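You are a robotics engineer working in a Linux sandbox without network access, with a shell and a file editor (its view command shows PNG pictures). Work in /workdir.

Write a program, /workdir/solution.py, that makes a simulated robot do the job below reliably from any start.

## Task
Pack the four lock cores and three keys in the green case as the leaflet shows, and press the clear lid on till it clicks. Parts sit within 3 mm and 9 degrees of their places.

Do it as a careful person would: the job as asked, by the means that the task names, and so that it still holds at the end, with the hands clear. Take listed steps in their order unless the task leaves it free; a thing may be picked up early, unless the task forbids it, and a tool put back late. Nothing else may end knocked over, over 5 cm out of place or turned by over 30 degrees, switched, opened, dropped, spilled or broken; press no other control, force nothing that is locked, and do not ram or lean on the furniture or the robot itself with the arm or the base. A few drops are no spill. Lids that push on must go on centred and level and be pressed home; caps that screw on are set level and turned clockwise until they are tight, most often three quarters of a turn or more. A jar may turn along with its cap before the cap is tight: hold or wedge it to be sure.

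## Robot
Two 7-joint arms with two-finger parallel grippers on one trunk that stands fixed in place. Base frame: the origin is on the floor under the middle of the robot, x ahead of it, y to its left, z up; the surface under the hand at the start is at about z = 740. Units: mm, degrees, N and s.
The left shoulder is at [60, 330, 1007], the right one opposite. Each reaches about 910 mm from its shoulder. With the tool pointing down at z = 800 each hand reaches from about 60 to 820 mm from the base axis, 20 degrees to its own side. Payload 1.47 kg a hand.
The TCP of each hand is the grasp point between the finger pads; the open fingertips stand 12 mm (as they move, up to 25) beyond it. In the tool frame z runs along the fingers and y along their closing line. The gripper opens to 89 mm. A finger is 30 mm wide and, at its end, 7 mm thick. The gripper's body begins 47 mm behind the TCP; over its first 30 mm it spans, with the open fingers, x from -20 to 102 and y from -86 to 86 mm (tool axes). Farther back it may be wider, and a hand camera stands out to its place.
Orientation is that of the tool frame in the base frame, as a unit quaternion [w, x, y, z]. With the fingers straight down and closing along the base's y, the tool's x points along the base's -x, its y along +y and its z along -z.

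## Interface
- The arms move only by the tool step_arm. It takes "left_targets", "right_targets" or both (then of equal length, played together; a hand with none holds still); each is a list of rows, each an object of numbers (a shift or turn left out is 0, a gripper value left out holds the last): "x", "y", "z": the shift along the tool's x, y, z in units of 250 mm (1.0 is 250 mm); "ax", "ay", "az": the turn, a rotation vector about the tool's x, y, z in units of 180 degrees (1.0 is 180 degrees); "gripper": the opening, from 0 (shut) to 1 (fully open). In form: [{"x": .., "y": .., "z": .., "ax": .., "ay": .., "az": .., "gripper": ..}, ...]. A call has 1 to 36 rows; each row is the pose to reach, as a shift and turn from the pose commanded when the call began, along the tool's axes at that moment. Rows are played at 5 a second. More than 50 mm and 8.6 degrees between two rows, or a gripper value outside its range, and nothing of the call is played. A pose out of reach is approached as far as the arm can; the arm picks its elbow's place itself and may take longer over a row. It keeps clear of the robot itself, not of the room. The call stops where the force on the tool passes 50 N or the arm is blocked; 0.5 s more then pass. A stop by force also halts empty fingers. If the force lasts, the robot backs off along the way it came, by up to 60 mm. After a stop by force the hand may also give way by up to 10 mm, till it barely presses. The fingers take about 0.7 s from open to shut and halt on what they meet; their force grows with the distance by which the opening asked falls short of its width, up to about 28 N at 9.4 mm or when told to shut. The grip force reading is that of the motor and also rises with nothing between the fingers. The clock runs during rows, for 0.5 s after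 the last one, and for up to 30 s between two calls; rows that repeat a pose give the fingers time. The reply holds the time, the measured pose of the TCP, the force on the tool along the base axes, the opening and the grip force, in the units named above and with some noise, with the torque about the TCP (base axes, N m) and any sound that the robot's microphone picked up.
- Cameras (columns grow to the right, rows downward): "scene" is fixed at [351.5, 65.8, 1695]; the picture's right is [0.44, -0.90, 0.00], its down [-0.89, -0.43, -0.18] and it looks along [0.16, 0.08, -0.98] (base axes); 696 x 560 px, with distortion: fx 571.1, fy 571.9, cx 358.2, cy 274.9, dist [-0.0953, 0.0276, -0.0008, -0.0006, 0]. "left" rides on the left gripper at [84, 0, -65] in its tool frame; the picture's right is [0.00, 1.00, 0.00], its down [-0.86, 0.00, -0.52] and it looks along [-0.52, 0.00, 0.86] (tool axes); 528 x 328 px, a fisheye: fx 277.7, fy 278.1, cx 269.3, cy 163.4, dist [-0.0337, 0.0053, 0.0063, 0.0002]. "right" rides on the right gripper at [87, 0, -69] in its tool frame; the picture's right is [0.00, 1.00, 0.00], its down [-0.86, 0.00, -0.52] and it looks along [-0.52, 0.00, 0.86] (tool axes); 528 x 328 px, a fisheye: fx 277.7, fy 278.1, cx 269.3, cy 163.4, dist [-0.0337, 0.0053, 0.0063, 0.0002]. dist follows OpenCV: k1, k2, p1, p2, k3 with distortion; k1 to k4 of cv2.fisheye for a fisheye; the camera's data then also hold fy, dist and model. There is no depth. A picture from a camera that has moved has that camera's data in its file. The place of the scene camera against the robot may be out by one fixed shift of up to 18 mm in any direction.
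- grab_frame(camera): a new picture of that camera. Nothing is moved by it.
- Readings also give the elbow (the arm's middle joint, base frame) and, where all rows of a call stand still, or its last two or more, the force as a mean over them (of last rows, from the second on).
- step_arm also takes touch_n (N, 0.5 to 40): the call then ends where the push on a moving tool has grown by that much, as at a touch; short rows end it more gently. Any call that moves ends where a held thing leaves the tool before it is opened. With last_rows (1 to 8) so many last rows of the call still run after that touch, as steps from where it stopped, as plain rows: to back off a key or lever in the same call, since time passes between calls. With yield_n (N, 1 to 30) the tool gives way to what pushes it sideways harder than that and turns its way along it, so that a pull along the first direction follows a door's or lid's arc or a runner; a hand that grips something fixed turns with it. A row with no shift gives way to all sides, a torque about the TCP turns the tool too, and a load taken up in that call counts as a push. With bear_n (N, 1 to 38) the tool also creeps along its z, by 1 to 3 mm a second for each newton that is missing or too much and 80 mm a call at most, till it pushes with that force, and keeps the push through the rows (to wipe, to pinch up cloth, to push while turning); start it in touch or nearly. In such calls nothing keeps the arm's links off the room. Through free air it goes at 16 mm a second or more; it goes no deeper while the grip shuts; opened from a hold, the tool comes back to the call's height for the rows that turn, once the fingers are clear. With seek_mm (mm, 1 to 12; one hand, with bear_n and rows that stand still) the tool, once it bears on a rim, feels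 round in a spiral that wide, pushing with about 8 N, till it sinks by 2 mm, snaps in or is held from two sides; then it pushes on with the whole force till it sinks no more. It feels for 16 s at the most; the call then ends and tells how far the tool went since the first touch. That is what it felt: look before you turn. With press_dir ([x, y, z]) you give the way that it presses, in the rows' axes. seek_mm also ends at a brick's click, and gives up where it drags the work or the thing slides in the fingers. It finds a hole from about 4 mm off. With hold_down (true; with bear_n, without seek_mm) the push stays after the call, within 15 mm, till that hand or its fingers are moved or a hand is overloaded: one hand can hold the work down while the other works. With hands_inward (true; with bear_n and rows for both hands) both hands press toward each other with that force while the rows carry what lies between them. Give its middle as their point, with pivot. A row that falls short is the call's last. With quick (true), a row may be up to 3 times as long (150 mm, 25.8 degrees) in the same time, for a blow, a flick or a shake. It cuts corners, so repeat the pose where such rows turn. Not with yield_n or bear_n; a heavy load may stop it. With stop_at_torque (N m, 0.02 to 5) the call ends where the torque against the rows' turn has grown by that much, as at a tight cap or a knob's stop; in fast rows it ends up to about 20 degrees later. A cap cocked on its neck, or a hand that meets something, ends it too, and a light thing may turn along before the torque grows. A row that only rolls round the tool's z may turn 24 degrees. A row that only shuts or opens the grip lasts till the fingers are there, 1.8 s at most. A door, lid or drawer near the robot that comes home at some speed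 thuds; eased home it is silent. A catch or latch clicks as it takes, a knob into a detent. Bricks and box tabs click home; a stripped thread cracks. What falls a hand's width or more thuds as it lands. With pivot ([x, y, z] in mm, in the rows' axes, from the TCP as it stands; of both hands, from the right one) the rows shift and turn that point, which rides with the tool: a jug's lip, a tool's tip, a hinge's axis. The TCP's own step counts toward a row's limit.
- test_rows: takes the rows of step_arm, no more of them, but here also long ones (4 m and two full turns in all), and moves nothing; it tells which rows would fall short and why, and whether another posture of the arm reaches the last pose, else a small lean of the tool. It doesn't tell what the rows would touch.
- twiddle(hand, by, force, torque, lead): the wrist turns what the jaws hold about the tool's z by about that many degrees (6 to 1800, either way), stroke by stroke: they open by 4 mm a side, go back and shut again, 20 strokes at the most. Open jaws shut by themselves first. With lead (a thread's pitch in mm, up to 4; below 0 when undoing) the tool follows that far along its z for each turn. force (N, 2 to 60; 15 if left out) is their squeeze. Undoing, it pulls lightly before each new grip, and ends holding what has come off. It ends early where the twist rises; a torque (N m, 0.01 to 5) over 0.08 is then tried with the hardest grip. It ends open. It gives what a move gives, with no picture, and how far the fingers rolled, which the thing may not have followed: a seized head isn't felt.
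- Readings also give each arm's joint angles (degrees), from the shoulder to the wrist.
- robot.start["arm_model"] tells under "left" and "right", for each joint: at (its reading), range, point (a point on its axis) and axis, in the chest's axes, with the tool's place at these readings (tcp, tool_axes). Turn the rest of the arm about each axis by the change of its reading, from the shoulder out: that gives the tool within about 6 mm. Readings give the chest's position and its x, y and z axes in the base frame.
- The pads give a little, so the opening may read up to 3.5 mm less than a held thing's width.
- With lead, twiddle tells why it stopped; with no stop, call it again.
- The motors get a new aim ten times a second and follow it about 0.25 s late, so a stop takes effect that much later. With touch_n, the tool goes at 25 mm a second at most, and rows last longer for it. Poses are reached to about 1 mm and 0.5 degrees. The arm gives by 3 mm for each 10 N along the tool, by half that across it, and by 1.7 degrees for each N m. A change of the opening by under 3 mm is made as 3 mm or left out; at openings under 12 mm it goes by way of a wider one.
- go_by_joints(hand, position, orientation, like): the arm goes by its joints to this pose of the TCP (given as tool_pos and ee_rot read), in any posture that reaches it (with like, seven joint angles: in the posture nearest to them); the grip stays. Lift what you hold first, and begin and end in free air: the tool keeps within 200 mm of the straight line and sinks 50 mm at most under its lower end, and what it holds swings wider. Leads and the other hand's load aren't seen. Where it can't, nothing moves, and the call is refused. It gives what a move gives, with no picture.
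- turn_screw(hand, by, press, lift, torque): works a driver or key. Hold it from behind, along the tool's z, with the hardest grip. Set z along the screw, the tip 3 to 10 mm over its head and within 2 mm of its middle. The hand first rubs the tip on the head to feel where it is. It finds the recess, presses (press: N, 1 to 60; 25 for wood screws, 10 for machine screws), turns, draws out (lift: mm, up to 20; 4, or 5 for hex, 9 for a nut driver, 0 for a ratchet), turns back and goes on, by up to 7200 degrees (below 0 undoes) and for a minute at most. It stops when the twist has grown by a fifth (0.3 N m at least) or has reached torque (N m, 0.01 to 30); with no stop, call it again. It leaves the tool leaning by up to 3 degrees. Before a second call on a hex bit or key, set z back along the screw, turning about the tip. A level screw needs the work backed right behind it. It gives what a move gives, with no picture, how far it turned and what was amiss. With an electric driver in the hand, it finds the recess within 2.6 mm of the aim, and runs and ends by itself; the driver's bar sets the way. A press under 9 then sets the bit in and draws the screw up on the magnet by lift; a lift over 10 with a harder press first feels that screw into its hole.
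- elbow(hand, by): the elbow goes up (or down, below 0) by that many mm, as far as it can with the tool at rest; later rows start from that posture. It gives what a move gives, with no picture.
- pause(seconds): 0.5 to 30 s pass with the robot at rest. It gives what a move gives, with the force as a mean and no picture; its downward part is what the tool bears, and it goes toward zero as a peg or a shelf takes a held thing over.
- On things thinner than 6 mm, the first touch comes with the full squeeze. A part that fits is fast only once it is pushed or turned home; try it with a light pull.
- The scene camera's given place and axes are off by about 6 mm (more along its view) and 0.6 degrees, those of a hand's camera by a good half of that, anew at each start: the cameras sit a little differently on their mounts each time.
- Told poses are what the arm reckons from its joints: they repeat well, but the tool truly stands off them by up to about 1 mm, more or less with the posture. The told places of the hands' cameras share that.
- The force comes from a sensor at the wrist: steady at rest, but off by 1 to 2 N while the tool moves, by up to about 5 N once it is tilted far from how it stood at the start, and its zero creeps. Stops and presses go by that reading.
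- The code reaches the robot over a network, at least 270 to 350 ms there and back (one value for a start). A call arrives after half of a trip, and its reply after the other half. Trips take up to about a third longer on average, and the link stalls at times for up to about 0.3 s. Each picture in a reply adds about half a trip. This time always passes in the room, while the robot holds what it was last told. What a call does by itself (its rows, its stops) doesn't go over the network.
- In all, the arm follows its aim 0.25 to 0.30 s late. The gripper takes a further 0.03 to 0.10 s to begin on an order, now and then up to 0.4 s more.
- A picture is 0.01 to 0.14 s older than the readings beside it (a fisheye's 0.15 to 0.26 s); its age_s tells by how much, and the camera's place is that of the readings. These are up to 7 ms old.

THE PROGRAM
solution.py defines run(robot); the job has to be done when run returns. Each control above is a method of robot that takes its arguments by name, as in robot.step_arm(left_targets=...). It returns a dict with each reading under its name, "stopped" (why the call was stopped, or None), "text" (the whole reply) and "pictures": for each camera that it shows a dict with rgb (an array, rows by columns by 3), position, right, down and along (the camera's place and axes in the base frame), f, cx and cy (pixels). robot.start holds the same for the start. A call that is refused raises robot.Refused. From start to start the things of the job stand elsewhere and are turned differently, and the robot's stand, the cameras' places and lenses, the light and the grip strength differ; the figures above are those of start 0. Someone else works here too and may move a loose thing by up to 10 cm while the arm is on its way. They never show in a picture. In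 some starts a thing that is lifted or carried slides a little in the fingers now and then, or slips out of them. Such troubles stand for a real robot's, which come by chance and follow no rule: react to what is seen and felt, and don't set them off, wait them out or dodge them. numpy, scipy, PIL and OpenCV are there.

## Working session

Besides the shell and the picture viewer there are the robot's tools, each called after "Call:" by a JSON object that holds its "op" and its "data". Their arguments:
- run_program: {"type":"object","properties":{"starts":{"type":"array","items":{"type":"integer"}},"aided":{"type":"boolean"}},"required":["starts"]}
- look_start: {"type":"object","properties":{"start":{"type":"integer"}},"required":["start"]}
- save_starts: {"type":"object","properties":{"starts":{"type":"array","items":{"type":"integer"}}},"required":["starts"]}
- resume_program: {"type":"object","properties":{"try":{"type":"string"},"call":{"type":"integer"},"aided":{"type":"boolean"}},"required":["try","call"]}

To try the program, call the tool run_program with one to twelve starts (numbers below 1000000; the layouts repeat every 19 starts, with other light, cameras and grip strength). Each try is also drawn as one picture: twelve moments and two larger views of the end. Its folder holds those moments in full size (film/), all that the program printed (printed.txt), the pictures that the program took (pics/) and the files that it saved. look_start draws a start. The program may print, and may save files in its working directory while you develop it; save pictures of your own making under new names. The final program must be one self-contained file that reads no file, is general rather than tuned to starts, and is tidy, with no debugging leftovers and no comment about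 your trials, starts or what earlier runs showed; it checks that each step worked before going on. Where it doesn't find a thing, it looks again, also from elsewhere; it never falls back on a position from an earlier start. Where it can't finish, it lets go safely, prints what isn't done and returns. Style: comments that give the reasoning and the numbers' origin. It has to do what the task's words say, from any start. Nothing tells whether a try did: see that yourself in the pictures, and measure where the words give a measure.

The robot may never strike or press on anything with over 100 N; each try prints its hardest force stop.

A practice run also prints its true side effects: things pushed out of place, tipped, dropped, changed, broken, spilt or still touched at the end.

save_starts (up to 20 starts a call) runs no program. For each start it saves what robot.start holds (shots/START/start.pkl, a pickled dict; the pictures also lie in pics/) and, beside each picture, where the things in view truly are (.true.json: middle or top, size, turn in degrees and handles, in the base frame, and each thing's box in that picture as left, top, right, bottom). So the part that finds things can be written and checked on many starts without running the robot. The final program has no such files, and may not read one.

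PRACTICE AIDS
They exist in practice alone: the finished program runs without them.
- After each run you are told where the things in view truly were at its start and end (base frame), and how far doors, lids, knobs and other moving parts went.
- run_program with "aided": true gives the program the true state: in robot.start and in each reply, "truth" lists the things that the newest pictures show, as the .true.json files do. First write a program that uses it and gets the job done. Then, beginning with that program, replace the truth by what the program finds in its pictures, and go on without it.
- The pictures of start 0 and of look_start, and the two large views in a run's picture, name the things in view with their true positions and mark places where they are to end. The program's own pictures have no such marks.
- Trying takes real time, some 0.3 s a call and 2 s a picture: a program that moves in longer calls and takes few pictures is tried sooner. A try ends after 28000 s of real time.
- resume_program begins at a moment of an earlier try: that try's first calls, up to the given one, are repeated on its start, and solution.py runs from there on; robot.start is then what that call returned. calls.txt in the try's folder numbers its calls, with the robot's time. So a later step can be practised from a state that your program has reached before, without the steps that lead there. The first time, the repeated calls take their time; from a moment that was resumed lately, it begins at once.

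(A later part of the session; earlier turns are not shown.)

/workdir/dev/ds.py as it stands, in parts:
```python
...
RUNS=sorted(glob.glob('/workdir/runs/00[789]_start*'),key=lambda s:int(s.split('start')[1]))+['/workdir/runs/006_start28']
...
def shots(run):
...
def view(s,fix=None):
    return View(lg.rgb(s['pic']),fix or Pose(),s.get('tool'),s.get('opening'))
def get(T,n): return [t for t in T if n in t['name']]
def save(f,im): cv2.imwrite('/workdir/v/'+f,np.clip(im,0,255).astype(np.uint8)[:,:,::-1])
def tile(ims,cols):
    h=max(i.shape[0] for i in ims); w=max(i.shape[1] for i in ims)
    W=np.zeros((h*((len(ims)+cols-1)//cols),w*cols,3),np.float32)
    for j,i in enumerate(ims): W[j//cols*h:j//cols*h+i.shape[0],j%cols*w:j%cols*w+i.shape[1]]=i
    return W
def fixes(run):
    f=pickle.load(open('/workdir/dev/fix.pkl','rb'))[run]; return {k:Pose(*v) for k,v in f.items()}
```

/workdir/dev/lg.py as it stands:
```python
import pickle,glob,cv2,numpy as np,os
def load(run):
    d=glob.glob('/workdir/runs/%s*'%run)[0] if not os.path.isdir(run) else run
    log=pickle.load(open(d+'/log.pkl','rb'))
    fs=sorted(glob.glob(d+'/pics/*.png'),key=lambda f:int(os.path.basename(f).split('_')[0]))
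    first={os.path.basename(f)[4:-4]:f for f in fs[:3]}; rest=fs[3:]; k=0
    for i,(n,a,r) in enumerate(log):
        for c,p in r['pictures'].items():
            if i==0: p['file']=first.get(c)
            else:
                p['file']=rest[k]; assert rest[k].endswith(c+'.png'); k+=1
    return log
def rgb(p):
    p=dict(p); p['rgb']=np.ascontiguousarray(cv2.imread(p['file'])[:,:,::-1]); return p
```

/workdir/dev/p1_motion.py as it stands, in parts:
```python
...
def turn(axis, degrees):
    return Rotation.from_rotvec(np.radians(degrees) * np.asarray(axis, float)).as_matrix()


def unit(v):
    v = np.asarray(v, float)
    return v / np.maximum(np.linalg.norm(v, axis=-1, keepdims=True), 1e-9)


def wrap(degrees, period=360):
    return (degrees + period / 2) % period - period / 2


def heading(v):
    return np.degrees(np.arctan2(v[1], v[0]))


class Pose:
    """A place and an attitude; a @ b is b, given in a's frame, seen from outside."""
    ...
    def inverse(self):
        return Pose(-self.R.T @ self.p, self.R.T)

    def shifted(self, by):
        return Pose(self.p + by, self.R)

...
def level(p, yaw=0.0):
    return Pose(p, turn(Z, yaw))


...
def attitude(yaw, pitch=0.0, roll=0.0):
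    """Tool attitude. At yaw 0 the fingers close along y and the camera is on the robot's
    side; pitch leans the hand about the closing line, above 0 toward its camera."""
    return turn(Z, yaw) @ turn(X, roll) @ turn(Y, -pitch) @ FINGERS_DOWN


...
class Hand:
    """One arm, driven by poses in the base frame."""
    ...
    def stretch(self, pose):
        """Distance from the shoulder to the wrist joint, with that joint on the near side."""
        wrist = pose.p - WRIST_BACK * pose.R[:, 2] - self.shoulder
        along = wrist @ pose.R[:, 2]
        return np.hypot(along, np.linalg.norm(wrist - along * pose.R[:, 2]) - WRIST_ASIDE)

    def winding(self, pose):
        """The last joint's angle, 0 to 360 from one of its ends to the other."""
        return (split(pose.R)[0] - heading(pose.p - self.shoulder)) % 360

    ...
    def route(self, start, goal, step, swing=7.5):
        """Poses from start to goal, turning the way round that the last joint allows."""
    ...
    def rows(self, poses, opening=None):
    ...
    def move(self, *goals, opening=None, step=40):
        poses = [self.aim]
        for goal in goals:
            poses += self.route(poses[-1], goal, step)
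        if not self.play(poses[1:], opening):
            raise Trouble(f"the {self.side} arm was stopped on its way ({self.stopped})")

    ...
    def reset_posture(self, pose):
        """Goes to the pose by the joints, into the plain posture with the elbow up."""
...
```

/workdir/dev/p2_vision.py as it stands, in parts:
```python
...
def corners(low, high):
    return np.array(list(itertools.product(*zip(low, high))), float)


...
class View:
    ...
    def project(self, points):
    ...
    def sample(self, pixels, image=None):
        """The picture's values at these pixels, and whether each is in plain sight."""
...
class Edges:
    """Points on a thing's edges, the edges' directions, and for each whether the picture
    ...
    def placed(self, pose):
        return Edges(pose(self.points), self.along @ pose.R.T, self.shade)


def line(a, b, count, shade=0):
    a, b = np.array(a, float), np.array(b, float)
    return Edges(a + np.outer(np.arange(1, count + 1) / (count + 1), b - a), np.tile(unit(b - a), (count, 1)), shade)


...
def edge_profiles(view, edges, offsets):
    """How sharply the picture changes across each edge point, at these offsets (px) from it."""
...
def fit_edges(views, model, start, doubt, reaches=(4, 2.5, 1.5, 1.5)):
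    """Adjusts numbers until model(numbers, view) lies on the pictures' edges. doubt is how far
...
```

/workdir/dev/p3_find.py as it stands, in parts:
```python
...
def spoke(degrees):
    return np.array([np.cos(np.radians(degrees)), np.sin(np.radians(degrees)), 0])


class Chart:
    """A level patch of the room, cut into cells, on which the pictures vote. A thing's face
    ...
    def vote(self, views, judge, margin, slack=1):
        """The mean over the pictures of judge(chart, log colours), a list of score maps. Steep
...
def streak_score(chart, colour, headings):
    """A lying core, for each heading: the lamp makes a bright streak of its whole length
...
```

View /workdir/v/o1.png

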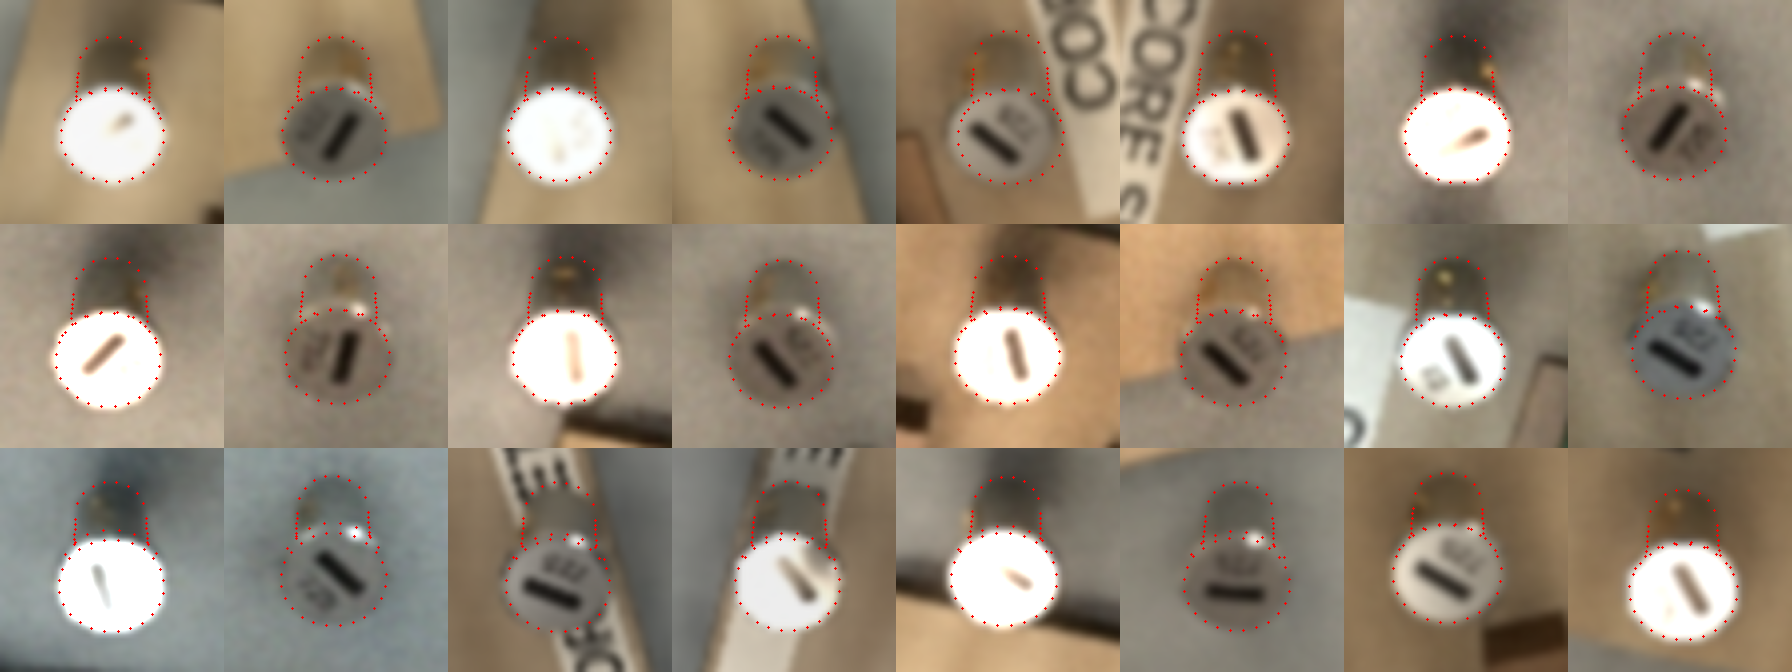

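View /workdir/v/o2.png

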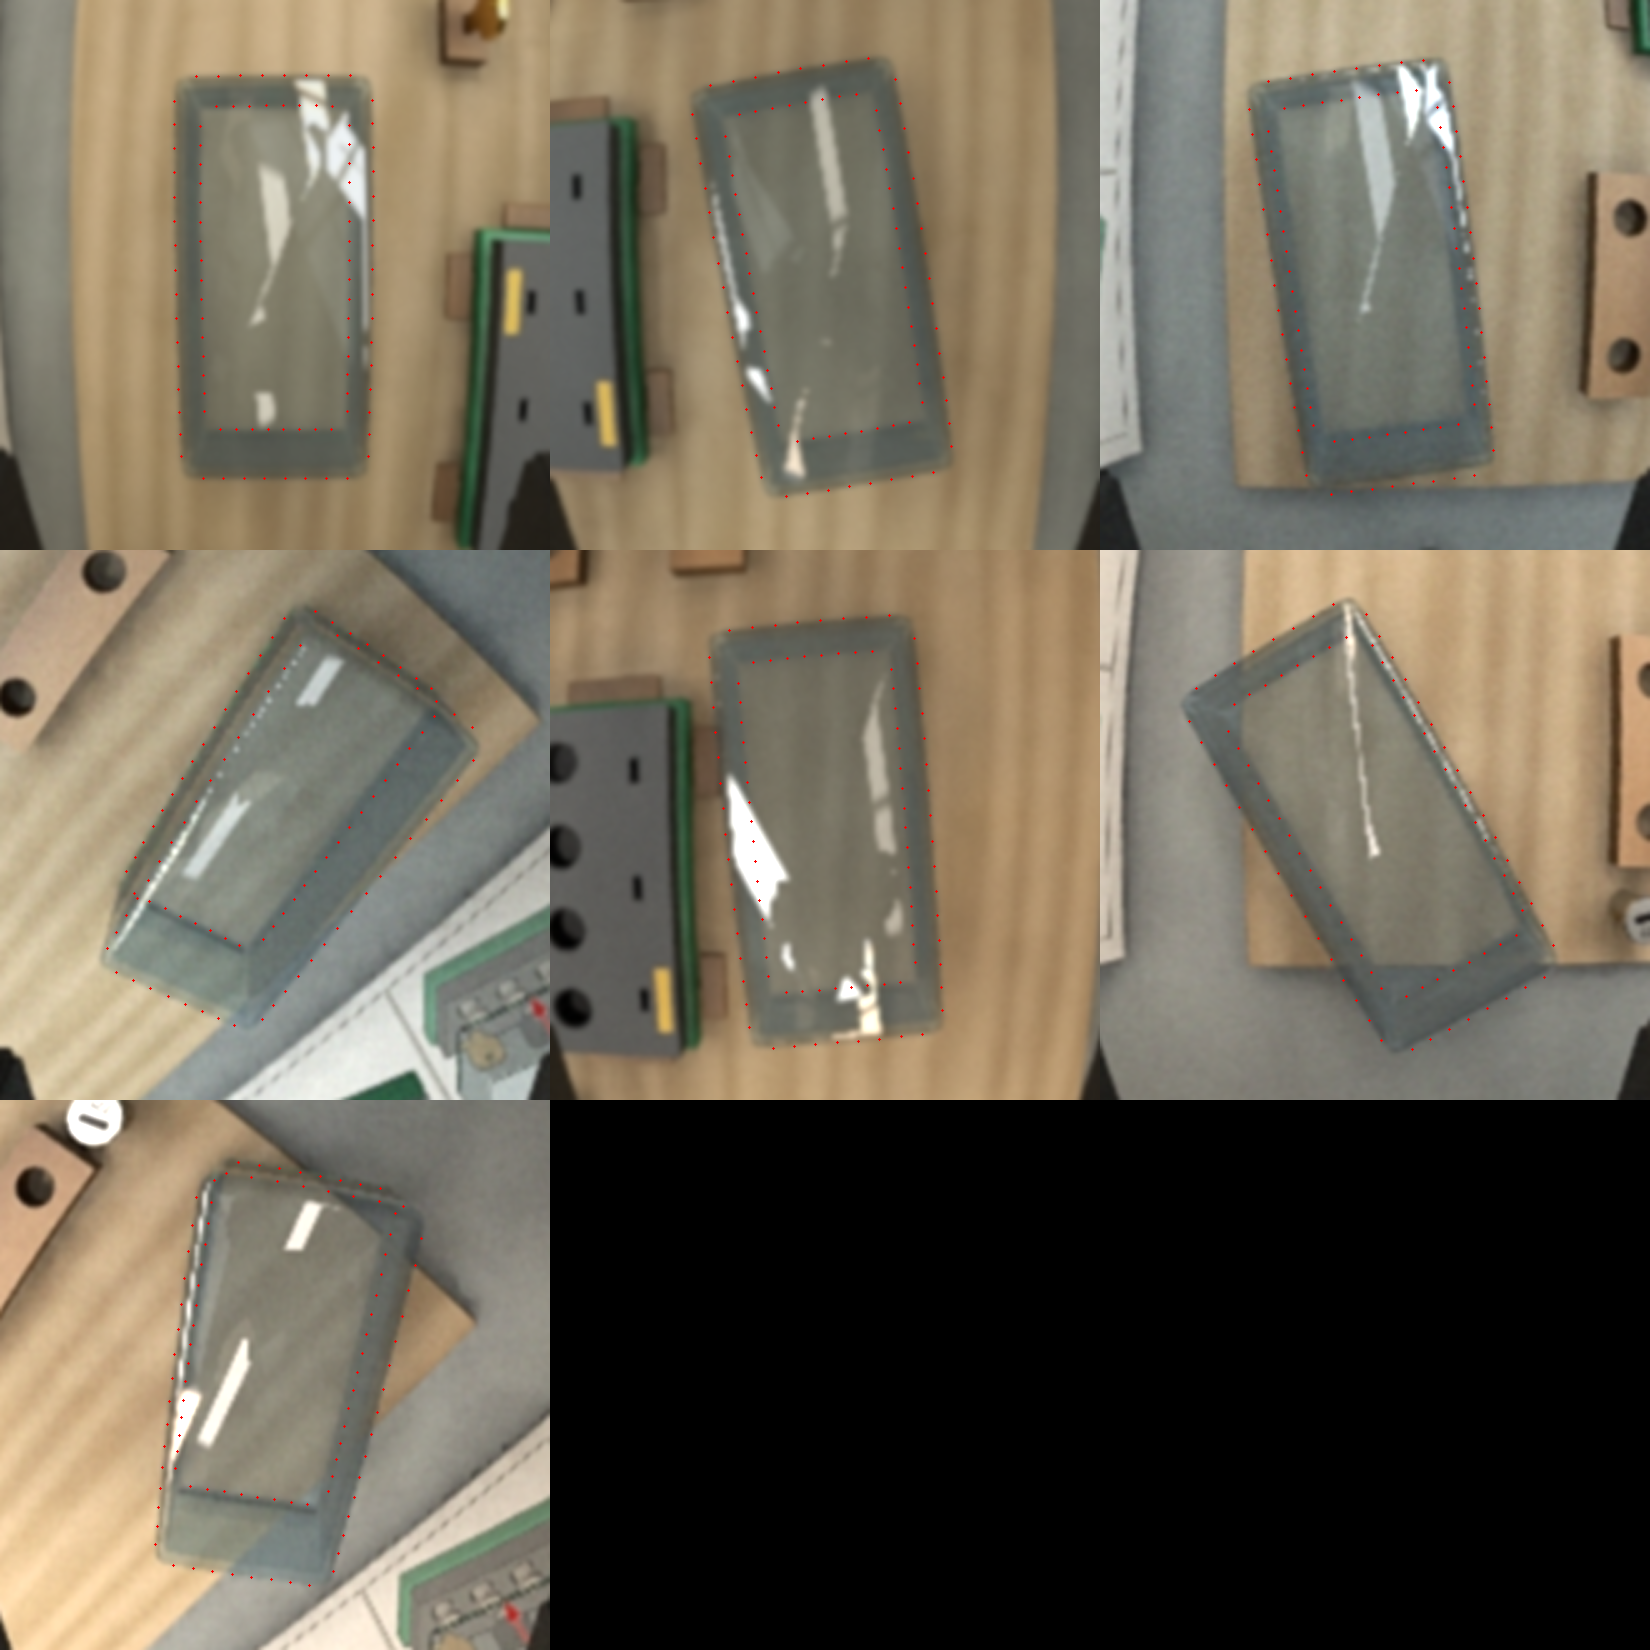

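```bash
cd /workdir/dev; cat > t_d2.py <<'E'
from ds import *
def outline(view,points,spacing=2.5,shade=0):
    ring=points[cv2.convexHull(view.project(points).astype(np.float32),returnPoints=False).ravel()]
    return ring
def head(w,h,c,t,c2): 
    pr=[(w-c,0),(w,-c),(w,-h+c2),(w-c2,-h)]
    return np.array([(sx*t,sy*y,z) for y,z in pr for sx in(-1,1) for sy in(-1,1)])
ims=[]
for name,t0 in(('black',2.5),('fitting',1.5)):
  R=[]
  for run in RUNS[:8]:
    S,T=shots(run); F=fixes(run)
    V0=[view(s,F['right']) for s in S if s['tag'] in('key','keys','survey') and s['cam']=='right']
    for k in get(T,name):
        top=np.array(k['centre'])+[-1.3,0,24]
        V=[v for v in V0 if v.sample(v.project(top+corners((-5,-14,-24),(5,14,3))))[1].all() and np.linalg.norm(v.camera.p-top)<230]
        if len(V)<2: continue
        idx={id(v):cv2.convexHull(v.project(top+head(11,20,4,t0,4)).astype(np.float32),returnPoints=False).ravel() for v in V}
        def model(n,v):
            P=Pose(n[:3],turn(Y,-3))(head(*n[3:]))[idx[id(v)]]
            s=[line(a,b,3) for a,b in zip(P,np.roll(P,-1,0))]; return sum(s[1:],s[0])
        n,ag=fit_edges(V,model,[*top,11,20,4,t0,4],[2,2,1,1,2,1,.5,1],(3,2,1.5,1.5)); R.append([*(n[:3]-F['case_right'].p),*n[3:],ag,len(V)])
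        if len(R)<3:
          for v in V[:4]:
            c=v.project(top-Z*14); im=cv2.resize(cv2.getRectSubPix(v.rgb,(70,70),tuple(map(float,c))),None,fx=4,fy=4,interpolation=cv2.INTER_CUBIC)*1.2
            for p in (v.project(model(n,v).points)-c+35)*4: cv2.circle(im,tuple(p.astype(int).tolist()),1,(255,0,0),-1)
            ims.append(im)
  print(np.array(R).round(1)[:8])
save('o1.png',tile(ims,6))
# flange end
true_head={'19':87,'21':-175,'23':-160,'25':100,'26':-180,'27':80,'32':95}
for run in RUNS:
    S,T=shots(run); F=fixes(run); b=F['case_left'].p+[50,0,0]
    V=[view(s,F[s['cam']]) for s in S if s['tag']=='survey']
    ch=Chart((b[0]+175,b[1],740),(45,100),1.)
    def judge(c,k): g=k.mean(2); return [np.minimum(c.at(g,(3,0))-c.at(g,(-3,0)),.4)]
    s=ch.vote(V,judge,4,0)[0]; best=(0,)
    for yaw in np.arange(-8,8.1,1):
        for x in range(15,80):
            y=np.arange(200); v=s[np.clip(np.round(x-(y-100)*np.tan(np.radians(yaw))).astype(int),0,89),y].mean()
            if v>best[0]: best=(round(float(v),2),x+130,yaw)
    lf=get(T,'leaflet')[0]; print(run[-2:],best,round(lf['centre'][0]-b[0]-96.5+(lf['centre'][1]-b[1])*np.tan(np.radians(lf['yaw']+90))),lf['yaw']+90,end=' | ')
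    for t in get(T,'matched'):
        if t['tilt']<20: continue
        for sh in S:
            if sh['tag'] not in('survey','core'): continue
            v=view(sh,F[sh['cam']]); c=np.array(t['centre'])
            if unit(v.camera.p-c)[2]<0.85 or not v.sample(v.project(c+corners((-25,-25,0),(25,25,0))))[1].all(): continue
            H=np.arange(0,180,3); ch=Chart((*c[:2],751),(30,30),.5); s=ch.vote([v],lambda c,k:streak_score(c,k,H),1,0); i=np.unravel_index(s.argmax(),s.shape)
            p=ch.points[i[1:]]; fr=level((*p[:2],748),H[i[0]]); g=np.log(v.rgb.mean(2)+10)
            def ear(e):
                pts=np.array([[(e*x,sy*y,0) for y in np.arange(5.5,11,.75)] for x in np.arange(5,19,.75) for sy in(-1,1)]); a=v.sample(v.project(fr(pts)),g)[0].reshape(-1,2,8)
                return np.abs(np.diff(a[...,2:6],axis=0)).mean()
            d=ear(1)-ear(-1); print(sh['tag'][0],round(unit(v.camera.p-c)[2],2),(p-c)[:2].round(),int(wrap(H[i[0]]+(0 if d>0 else 180))),round(abs(d)*1000),end='; ')
    print()
E
python3 t_d2.py
```

```text
[[ -27.4 -110.2   21.2   10.8   19.8    4.     2.6    4.5    1.     4. ]
 [ -27.3 -165.    21.1   10.7   20.4    3.8    2.5    4.4    1.     4. ]
 [ -27.4 -110.1   21.1   10.8   20.     4.1    2.6    4.5    0.9    4. ]
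 [ -27.4 -165.    20.9   10.7   20.5    3.8    2.4    4.5    0.9    4. ]
 [ -27.5 -110.1   20.4   10.9   20.6    4.2    2.6    4.5    1.     4. ]
 [ -27.3 -165.1   20.7   10.8   20.7    4.1    2.5    4.2    1.     3. ]
 [ -27.7 -109.9   20.9   10.8   20.1    4.5    2.5    4.3    1.     4. ]
 [ -27.7 -164.9   21.1   10.6   20.4    3.9    2.4    4.2    0.9    4. ]]
[[  32.6 -137.1   21.3   10.7   20.8    3.8    1.4    4.6    0.9    4. ]
 [  32.5 -137.2   21.    10.7   20.8    3.9    1.4    4.6    0.9    4. ]
 [  32.7 -137.    20.8   10.8   20.9    4.3    1.4    4.5    0.9    4. ]
 [  32.3 -136.9   20.9   10.7   20.4    3.8    1.4    3.9    0.9    4. ]
 [  32.9 -136.7   21.8   10.8   20.3    4.     1.2    3.9    0.8    4. ]
 [  32.6 -137.1   21.4   10.7   20.6    3.8    1.4    4.6    0.9    4. ]
 [  32.3 -136.5   21.4   10.7   20.7    3.8    1.6    4.6    0.9    4. ]
 [  32.5 -137.1   20.9   10.8   21.     4.1    1.3    4.7    0.8    4. ]]
19 (0.36, 167, np.float64(2.0)) 162 1.0 | s 1.0 [ 0. -2.] -90 66; s 0.91 [ 2. -0.] 90 8; c 0.88 [-0. -0.] -93 18; c 0.91 [-0. -2.] -93 121; c 0.91 [ 0. -1.] -90 5; 
20 (0.4, 163, np.float64(-1.0)) 160 -1.0 | 
21 (0.4, 169, np.float64(-1.0)) 165 -1.0 | s 0.9 [ 2. -1.] -180 21; s 0.88 [1. 0.] -180 29; c 0.9 [ 0. -0.] -180 9; c 0.9 [2. 0.] -174 7; 
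22 (0.38, 161, np.float64(-2.0)) 157 -2.0 | 
23 (0.3, 172, np.float64(-3.0)) 168 -3.0 | s 0.9 [-2.  0.] -159 19; c 0.91 [2. 2.] 21 11; c 0.9 [0. 1.] -156 9; 
24 (0.4, 162, np.float64(-2.0)) 160 -2.0 | 
25 (0.4, 167, np.float64(2.0)) 165 2.0 | s 0.91 [-1.  0.] 105 10; s 0.91 [-1.  1.] 102 22; c 0.91 [-1. -2.] 102 4; c 0.91 [-2. -0.] -81 3; s 0.89 [-2.  2.] 102 21; 
26 (0.4, 172, np.float64(-2.0)) 168 -1.0 | s 0.92 [ 1. -0.] -180 1; c 0.98 [-0. -2.] 0 23; c 0.9 [3. 0.] 3 35; c 0.9 [ 0. -2.] -3 22; c 0.89 [ 2. -2.] 0 2; 
27 (0.4, 169, np.float64(-3.0)) 165 -2.0 | s 0.99 [ 1. -0.] -99 2; s 0.9 [0. 2.] 81 20; c 0.9 [-0. -1.] -105 20; c 0.9 [ 0. -0.] 78 13; 
29 (0.4, 169, np.float64(-5.0)) 166 -4.0 | 
30 (0.4, 176, np.float64(-1.0)) 172 0.0 | 
31 (0.4, 175, np.float64(0.0)) 171 0.0 | 
32 (0.39, 175, np.float64(0.0)) 171 1.0 | s 0.99 [-0. -2.] -84 23; s 0.9 [-0.  0.] 96 20; c 0.91 [-0. -2.] -84 66; c 0.91 [ 0. -1.] 96 13; 
33 (0.4, 179, np.float64(-2.0)) 174 -2.0 | 
34 (0.38, 177, np.float64(2.0)) 174 2.0 | 
35 (0.33, 172, np.float64(0.0)) 169 0.0 | 
36 (0.4, 179, np.float64(-1.0)) 176 -1.0 | 
37 (0.4, 180, np.float64(1.0)) 176 2.0 | 
28 (0.4, 175, np.float64(3.0)) 170 2.0 | 
```

View /workdir/v/o1.png

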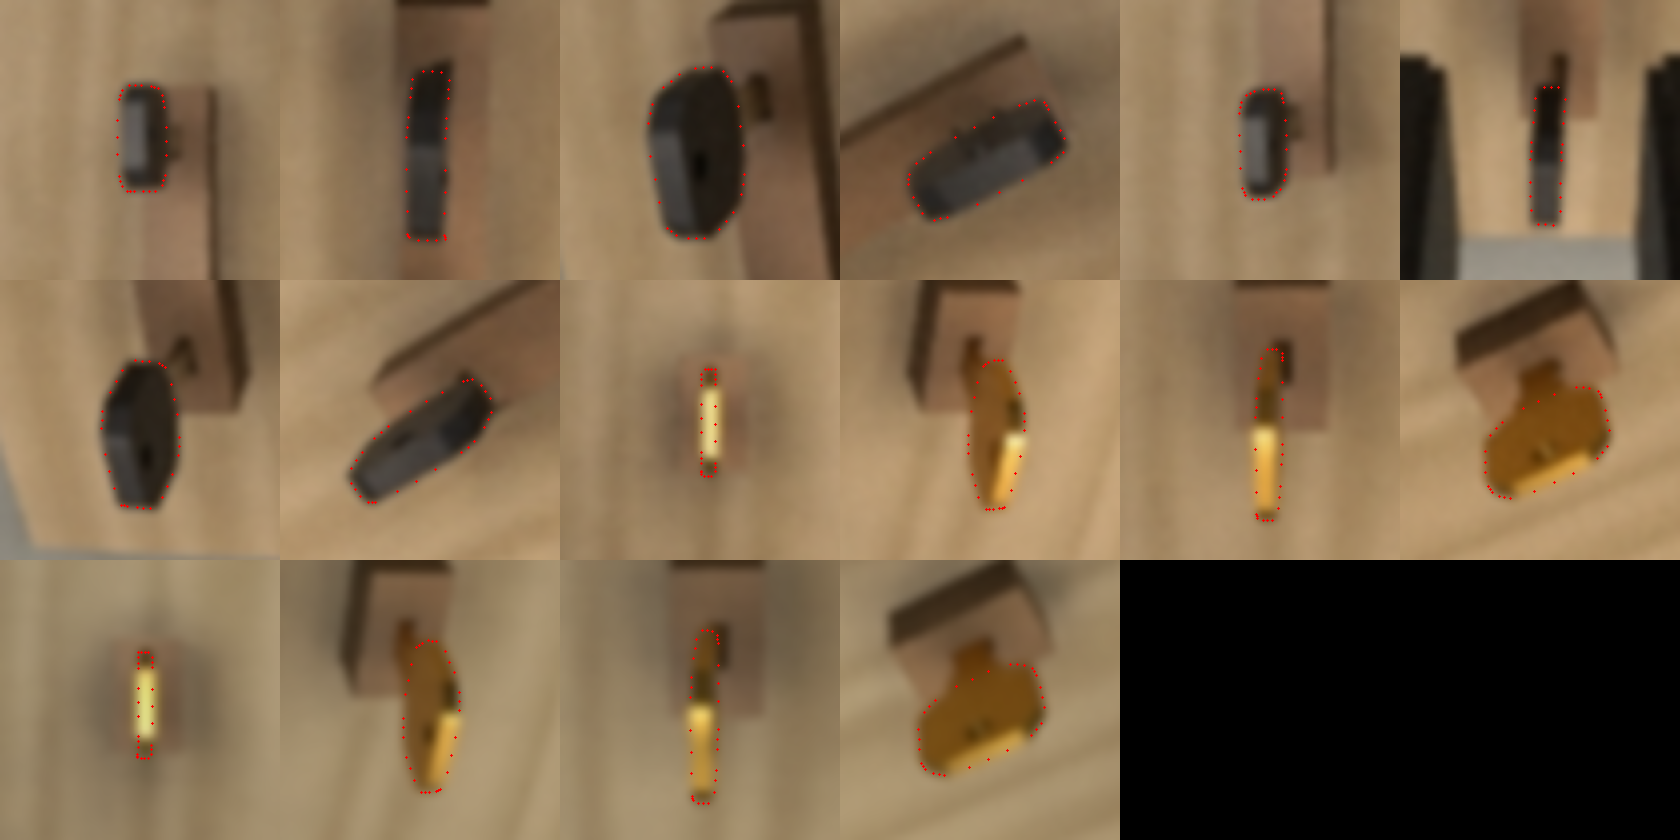

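```bash
cd /workdir/dev; cat > t_d3.py <<'E'
from ds import *
true_head={'19':90,'21':-178,'23':-158,'25':102,'26':0,'27':80,'32':96}
for run in RUNS:
    if run[-2:] not in true_head: continue
    S,T=shots(run); F=fixes(run); t=[t for t in get(T,'matched') if t['tilt']>20][0]; c=np.array(t['centre']); print(run[-2:],end=': ')
    for sh in S:
        if sh['tag'] not in('survey','core'): continue
        v=view(sh,F[sh['cam']])
        if unit(v.camera.p-c)[2]<0.85 or not v.sample(v.project(c+corners((-25,-25,0),(25,25,0))))[1].all(): continue
        H=np.arange(0,180,3); ch=Chart((*c[:2],751),(30,30),.5); s=ch.vote([v],lambda c,k:streak_score(c,k,H),1,0); i=np.unravel_index(s.argmax(),s.shape)
        p=ch.points[i[1:]]; h0=H[i[0]]; h0=h0+180*(abs(wrap(h0-true_head[run[-2:]]))>90); out=[]
        for h in(h0,h0+180):
            fr=Pose((*p[:2],747.1),turn(Z,h)@turn(Y,84))@Pose((0,0,13.5)); eye=fr.inverse()(v.camera.p); a=heading(eye); side=spoke(a+90)
            ears=arc((0,0,0),8.3,5,a+55,70)+arc((0,0,0),8.3,5,a-125,70)+arc((0,0,-2.5),8.3,5,a+55,70)+arc((0,0,-2.5),8.3,5,a-125,70)
            ears=ears+line(8.3*side+Z,8.3*side-3.5*Z,3)+line(-8.3*side+Z,-8.3*side-3.5*Z,3)
            g=np.arange(-3,3.1,.5); sh_=np.array([(0,y,z) for y in g for z in g])
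            E=Edges((ears.points[None]+sh_[:,None]).reshape(-1,3),np.tile(ears.along,(len(sh_),1))).placed(fr)
            _,_,sharp,_=edge_profiles(v,E,np.array([0.]))
            sc=np.minimum(sharp.reshape(len(sh_),-1),12).mean(1)
            # darkness of the ears
            G=np.log(v.rgb.mean(2)+10)
            def val(z,r): return v.sample(v.project(fr(sh_[:,None]+np.array([s*r*side+Z*z for s in(-1,1)]))),G)[0]
            dk=(np.abs(val(-1.2,7.3)-val(-7,8))+np.abs(val(-1.2,7.3)-val(4,8))-np.abs(val(-7,8)-val(4,8))).min(1)
            out.append((sc.max(),dk.max()))
        print(sh['tag'][0],round(unit(v.camera.p-c)[2],2),(np.array(out[0])-out[1]).round(2),end='; ')
    print()
E
python3 t_d3.py
```

```text
19: s 1.0 [-3.96 -0.81]; s 0.91 [4.55 0.32]; c 0.88 [ 0.8  -0.29]; c 0.91 [ 2.63 -1.78]; c 0.91 [4.07 0.26]; 
21: s 0.9 [3.74 0.16]; s 0.88 [4.57 0.51]; c 0.9 [ 1.82 -0.09]; c 0.9 [ 2.92 -0.17]; 
23: s 0.9 [2.97 0.19]; c 0.91 [ 0.38 -0.28]; c 0.9 [3.03 0.13]; 
25: s 0.91 [3.8  0.17]; s 0.91 [3.78 0.5 ]; c 0.91 [4.14 0.44]; c 0.91 [0.81 0.28]; s 0.89 [3.67 0.64]; 
26: s 0.92 [-0.18 -0.11]; c 0.98 [2.5  0.38]; c 0.9 [1.1  0.82]; c 0.9 [0.96 0.31]; c 0.89 [-3.51 -0.35]; 
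27: s 0.99 [0.26 0.16]; s 0.9 [4.42 0.39]; c 0.9 [ 1.99 -0.16]; c 0.9 [4.54 0.46]; 
32: s 0.99 [ 0.03 -0.24]; s 0.9 [3.59 0.43]; c 0.91 [ 4.85 -1.54]; c 0.91 [3.35 0.39]; 
```

```bash
cd /workdir/dev; cat > e4.py <<'E'
def run(robot):
    h=Hand(robot,'left'); print(robot.start['arm_model']['left'])
    h.reset_posture(Pose((580,440,990),attitude(90)))
    h.move(Pose((450,150,900),attitude(90)))
    r=robot.test_rows(left_targets=h.rows([Pose((450,150,800),attitude(90))])); print(r)
    r=robot.test_rows(left_targets=h.rows([Pose((450,150,800),attitude(90)),Pose((950,150,800),attitude(90))])); print(r)
    for p in [(420,100),(420,280),(520,0),(560,200)]:
        out=[]
        for yaw in range(0,360,30):
            g=Pose((*p,790),attitude(yaw,-60))
            poses=h.route(h.aim,g.shifted(Z*80),200,30)+[g]
            r=robot.test_rows(left_targets=h.rows(poses)); out.append((yaw,int(h.stretch(g)),int(h.winding(g)),'short' not in r['text'] or r['text'][:90]))
        print(p,*out,sep='\n  ')
E
cat p1_motion.py e4.py > ../solution.py
```

```text
(no output)
```

Call:
{"op": "run_program", "data": {"starts": [0], "aided": true}}

```text
start 0: the program ran to its end; ended at 29 s after 52 calls; force stops 0; side effects: none; picture: runs/010_start0/film.png
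truly, at the start (base frame, mm): matched core middle [477.0, 283.0, 762.0], turned 47.0 degrees; matched core middle [467.0, 228.0, 762.0], turned 121.0 degrees; matched core middle [551.0, 319.0, 747.0], turned -3.0 degrees; matched core middle [483.0, 90.0, 762.0], turned -57.0 degrees; black-headed key middle [514.0, -40.0, 773.0], turned -90.0 degrees; black-headed key middle [514.0, -95.0, 773.0], turned -90.0 degrees; fitting key middle [574.0, -67.0, 773.0], turned -90.0 degrees; case lid middle [643.0, 25.0, 772.0], turned -89.0 degrees; green crew t-shirt middle [594.0, 609.0, 797.0], its own corners (two of the hem, then the upper outer ends) [[503.0, 645.0, 746.0], [542.0, 615.0, 745.0], [487.0, 520.0, 754.0], [505.0, 580.0, 745.0]], the middle of its top edge [632.0, 604.0, 841.0], 11% lying open; shirt basket middle [590.0, 610.0, 762.0], turned 90.0 degrees; core case middle [540.0, 70.0, 762.0], turned -90.0 degrees; core set kit board middle [590.0, 70.0, 751.0], turned -90.0 degrees; folded green t-shirt middle [624.0, -444.0, 769.0], turned -89.0 degrees
truly, at the end (base frame, mm): matched core middle [477.0, 283.0, 762.0], turned 47.0 degrees; matched core middle [467.0, 228.0, 762.0], turned 121.0 degrees; matched core middle [551.0, 319.0, 747.0], turned -3.0 degrees; matched core middle [483.0, 90.0, 762.0], turned -57.0 degrees; black-headed key middle [514.0, -40.0, 773.0], turned -90.0 degrees; black-headed key middle [514.0, -95.0, 773.0], turned -90.0 degrees; fitting key middle [574.0, -67.0, 773.0], turned -90.0 degrees; case lid middle [643.0, 25.0, 772.0], turned -89.0 degrees; core case middle [540.0, 70.0, 762.0], turned -90.0 degrees; core set kit board middle [590.0, 70.0, 751.0], turned -90.0 degrees; core set leaflet middle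 [848.0, 103.0, 873.0], turned -89.0 degrees; folded green t-shirt middle [624.0, -444.0, 769.0], turned -89.0 degrees
 769.0], 'size': [286.0, 372.0, 20.0], 'yaw': -89.0, 'tilt': 0, 'foot_top_z': [760.0, 779.0]}], 'pictures': {}}
(420, 100)
  (0, 575, 32, True)
  (30, 504, 62, True)
  (60, 405, 92, True)
  (90, 297, 122, True)
  (120, 225, 152, True)
  (150, 235, 182, True)
  (180, 231, 212, True)
  (210, 315, 242, True)
  (240, 423, 272, True)
  (270, 519, 302, 'left hand would fall short: row 5, 6, 7, 8 (row 5: the arm would meet the other arm; short')
  (300, 583, 332, 'left hand would fall short: row 7, 8, 9 (row 7: the arm would meet the other arm; short by')
  (330, 603, 2, True)
(420, 280)
  (0, 538, 7, True)
  (30, 504, 37, True)
  (60, 431, 67, True)
  (90, 333, 97, True)
  (120, 227, 127, True)
  (150, 165, 157, True)
  (180, 175, 187, True)
  (210, 187, 217, True)
  (240, 282, 247, True)
  (270, 387, 277, "left hand would fall short: row 7 (row 7: the arm would meet the robot's body; short by 0.")
  (300, 474, 307, "left hand would fall short: row 7, 8 (row 7: the arm would meet the robot's body; short by")
  (330, 527, 337, "left hand would fall short: row 7 (row 7: the arm would meet the robot's body; short by 0.")
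(520, 0)
  (0, 704, 35, 'left hand would fall short: row 4, 5 (row 4: the arm is stretched; short by 31.0 mm and 20')
  (30, 624, 65, True)
  (60, 517, 95, True)
  (90, 411, 125, True)
  (120, 350, 155, True)
  (150, 351, 185, True)
  (180, 365, 215, True)
  (210, 449, 245, True)
  (240, 559, 275, 'left hand would fall short: row 4, 5, 6, 7 (row 4: the arm would meet the other arm; short')
  (270, 658, 305, 'left hand would fall short: row 3, 4, 5, 6, 7, 8 (row 3: the arm would meet the other arm;')
  (300, 724, 335, 'left hand would fall short: row 5, 7, 8, 9 (row 5: the arm would meet the other arm; short')
  (330, 741, 5, 'left hand would fall short: row 4, 5, 6 (row 4: the arm is stretched; short by 13.0 mm and')
(560, 200)
  (0, 686, 14, 'left hand would fall short: row 4, 5 (row 4: the arm is stretched; short by 17.0 mm and 14')
  (30, 637, 44, True)
  (60, 548, 74, True)
  (90, 439, 104, True)
  (120, 340, 134, True)
  (150, 302, 164, True)
  (180, 302, 194, True)
  (210, 338, 224, True)
  (240, 436, 254, True)
  (270, 545, 284, 'left hand would fall short: row 7, 8 (row 7: joint 7 at its end (1 is at the shoulder); sh')
  (300, 634, 314, 'left hand would fall short: row 7, 8, 9 (row 7: joint 7 at its end (1 is at the shoulder);')
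  (330, 686, 344, 'left hand would fall short: row 7, 8, 9, 10 (row 7: joint 7 at its end (1 is at the should')
```

```bash
cd /workdir; head -c 2600 runs/010_start0/printed.txt | cut -c1-1300; echo; grep -o "^{[^[]*\[[^]]*\][^t]*" runs/010_start0/printed.txt | head -3; sed -n 2,3p runs/010_start0/printed.txt | cut -c1-700
```

```text
{'at': [-23.8, -3.47, 12.71, 114.99, 0.84, 68.41, 168.54], 'range': [[-175.0, 175.0], [-116.0, 118.0], [-175.0, 175.0], [-3.0, 181.0], [-175.0, 175.0], [-95.0, 178.0], [-175.0, 175.0]], 'point': [[60.0, 330.0, 0.0], [60.0, 330.0, 0.0], [43.8, 322.8, 292.5], [95.2, 332.9, 295.6], [435.5, 400.5, 241.5], [435.5, 400.5, 241.5], [510.0, 415.5, 144.5]], 'axis': [[0.0, 0.0, -1.0], [-0.4035, 0.915, 0.0], [0.0554, 0.0244, -0.9982], [-0.1927, 0.9812, 0.0133], [-0.9113, -0.184, 0.3682], [-0.198, 0.9802, -0.0003], [0.0002, 0.0004, 1.0]], 'slides': [False, False, False, False, False, False, False], 'tcp': [510.0, 415.5, -5.3], 'tool_axes': [[-1.0, 0.0006, 0.0002], [0.0006, 1.0, -0.0004], [-0.0002, -0.0004, -1.0]]}
{'stopped': None, 'text': 'every row is in reach', 'every row is in reach': '', 'truth': [{'name': 'matched core', 'centre': [477.0, 283.0, 762.0], 'size': [17.0, 17.0, 27.0], 'yaw': 47.0, 'tilt': 0, 'foot_top_z': [749.0, 776.0]}, {'name': 'matched core', 'centre': [467.0, 228.0, 762.0], 'size': [17.0, 17.0, 27.0], 'yaw': 121.0, 'tilt': 0, 'foot_top_z': [749.0, 776.0]}, {'name': 'matched core', 'centre': [551.0, 319.0, 747.0], 'size': [17.0, 17.0, 27.0], 'yaw': -3.0, 'tilt': 84, 'foot_top_z': [734.0, 760.0]}, {'name': 'matched core', 'centre': [483.0, 90.0, 762.0], 'size': [17.0, 17.0, 27.0], 'yaw': -57.0, 'tilt': 0, 'foot_top_z': [749.0, 776.0]}, {'name': 'black-headed key', 'centre': [514.0, -40.0, 773.0], 'size': [22.0, 5.0, 48.0], 'yaw':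 -90.0, 'tilt': 3, 'foot_top_z': [749.0, 797.0]}, {'name': 'black-headed key', 'centre': [514.0, -95.0, 773.0], 'size': [22.0, 5.0, 48.0], 'yaw': -90.0, 'tilt': 3, 'foot_top_z': [749.0, 797.0]}, {'name': 'fitting key', 'centre': [574.0, -67.0, 773.0], 'size': [22.0, 3.0, 48.0], 'yaw': -90.0, 'tilt': 3, 'foot_top_z': [749.0, 797.0]}, {'name': 'case lid', 'centre': [643.0, 25.0, 772.0], 'size': [125.0, 59.0, 47.0], 'yaw': -89.0, 'tilt': 0, 'foot_top_z': [749.0, 796.0]}, {'name': 'core case', 'centre': [540.0, 70.0, 762.0], 'size': [125.0, 59.0, 
{'stopped': None, 'text': 'left hand would fall short: ro

{'at': [-23.8, -3.47, 12.71, 114.99, 0.84, 68.41, 168.54], 'range': [[-175.0, 175.0], [-116.0, 118.0], [-175.0, 175.0], [-3.0, 181.0], [-175.0, 175.0], [-95.0, 178.0], [-175.0, 175.0]], 'poin
{'stopped': None, 'text': 'every row is in reach', 'every row is in reach': '', 'truth': [{'name': 'matched core', 'centre': [477.0, 283.0, 762.0], 'size': [17.0, 17.0, 27.0], 'yaw': 47.0, '
{'stopped': None, 'text': 'left hand would fall short: row 2 (row 2: the arm is stretched; short by 189.0 mm and 0.0 degrees; no clear posture reaches the last pose from here)', 'left hand would fall short': 'row 2 (row 2: the arm is stretched; short by 189.0 mm and 0.0 degrees; no clear posture reaches the last pose from here)', 'truth': [{'name': 'matched core', 'centre': [477.0, 283.0, 762.0], 'size': [17.0, 17.0, 27.0], 'yaw': 47.0, '
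{'stopped': None, 'text': 'every row is in reach', 'every row is in reach': '', 'truth': [{'name': 'matched core', 'centre': [477.0, 283.0, 762.0], 'size': [17.0, 17.0, 27.0], 'yaw': 47.0, 'tilt': 0, 'foot_top_z': [749.0, 776.0]}, {'name': 'matched core', 'centre': [467.0, 228.0, 762.0], 'size': [17.0, 17.0, 27.0], 'yaw': 121.0, 'tilt': 0, 'foot_top_z': [749.0, 776.0]}, {'name': 'matched core', 'centre': [551.0, 319.0, 747.0], 'size': [17.0, 17.0, 27.0], 'yaw': -3.0, 'tilt': 84, 'foot_top_z': [734.0, 760.0]}, {'name': 'matched core', 'centre': [483.0, 90.0, 762.0], 'size': [17.0, 17.0, 27.0], 'yaw': -57.0, 'tilt': 0, 'foot_top_z': [749.0, 776.0]}, {'name': 'black-headed key', 'centre': [514.
{'stopped': None, 'text': 'left hand would fall short: row 2 (row 2: the arm is stretched; short by 189.0 mm and 0.0 degrees; no clear posture reaches the last pose from here)', 'left hand would fall short': 'row 2 (row 2: the arm is stretched; short by 189.0 mm and 0.0 degrees; no clear posture reaches the last pose from here)', 'truth': [{'name': 'matched core', 'centre': [477.0, 283.0, 762.0], 'size': [17.0, 17.0, 27.0], 'yaw': 47.0, 'tilt': 0, 'foot_top_z': [749.0, 776.0]}, {'name': 'matched core', 'centre': [467.0, 228.0, 762.0], 'size': [17.0, 17.0, 27.0], 'yaw': 121.0, 'tilt': 0, 'foot_top_z': [749.0, 776.0]}, {'name': 'matched core', 'centre': [551.0, 319.0, 747.0], 'size': [17.0, 17
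```

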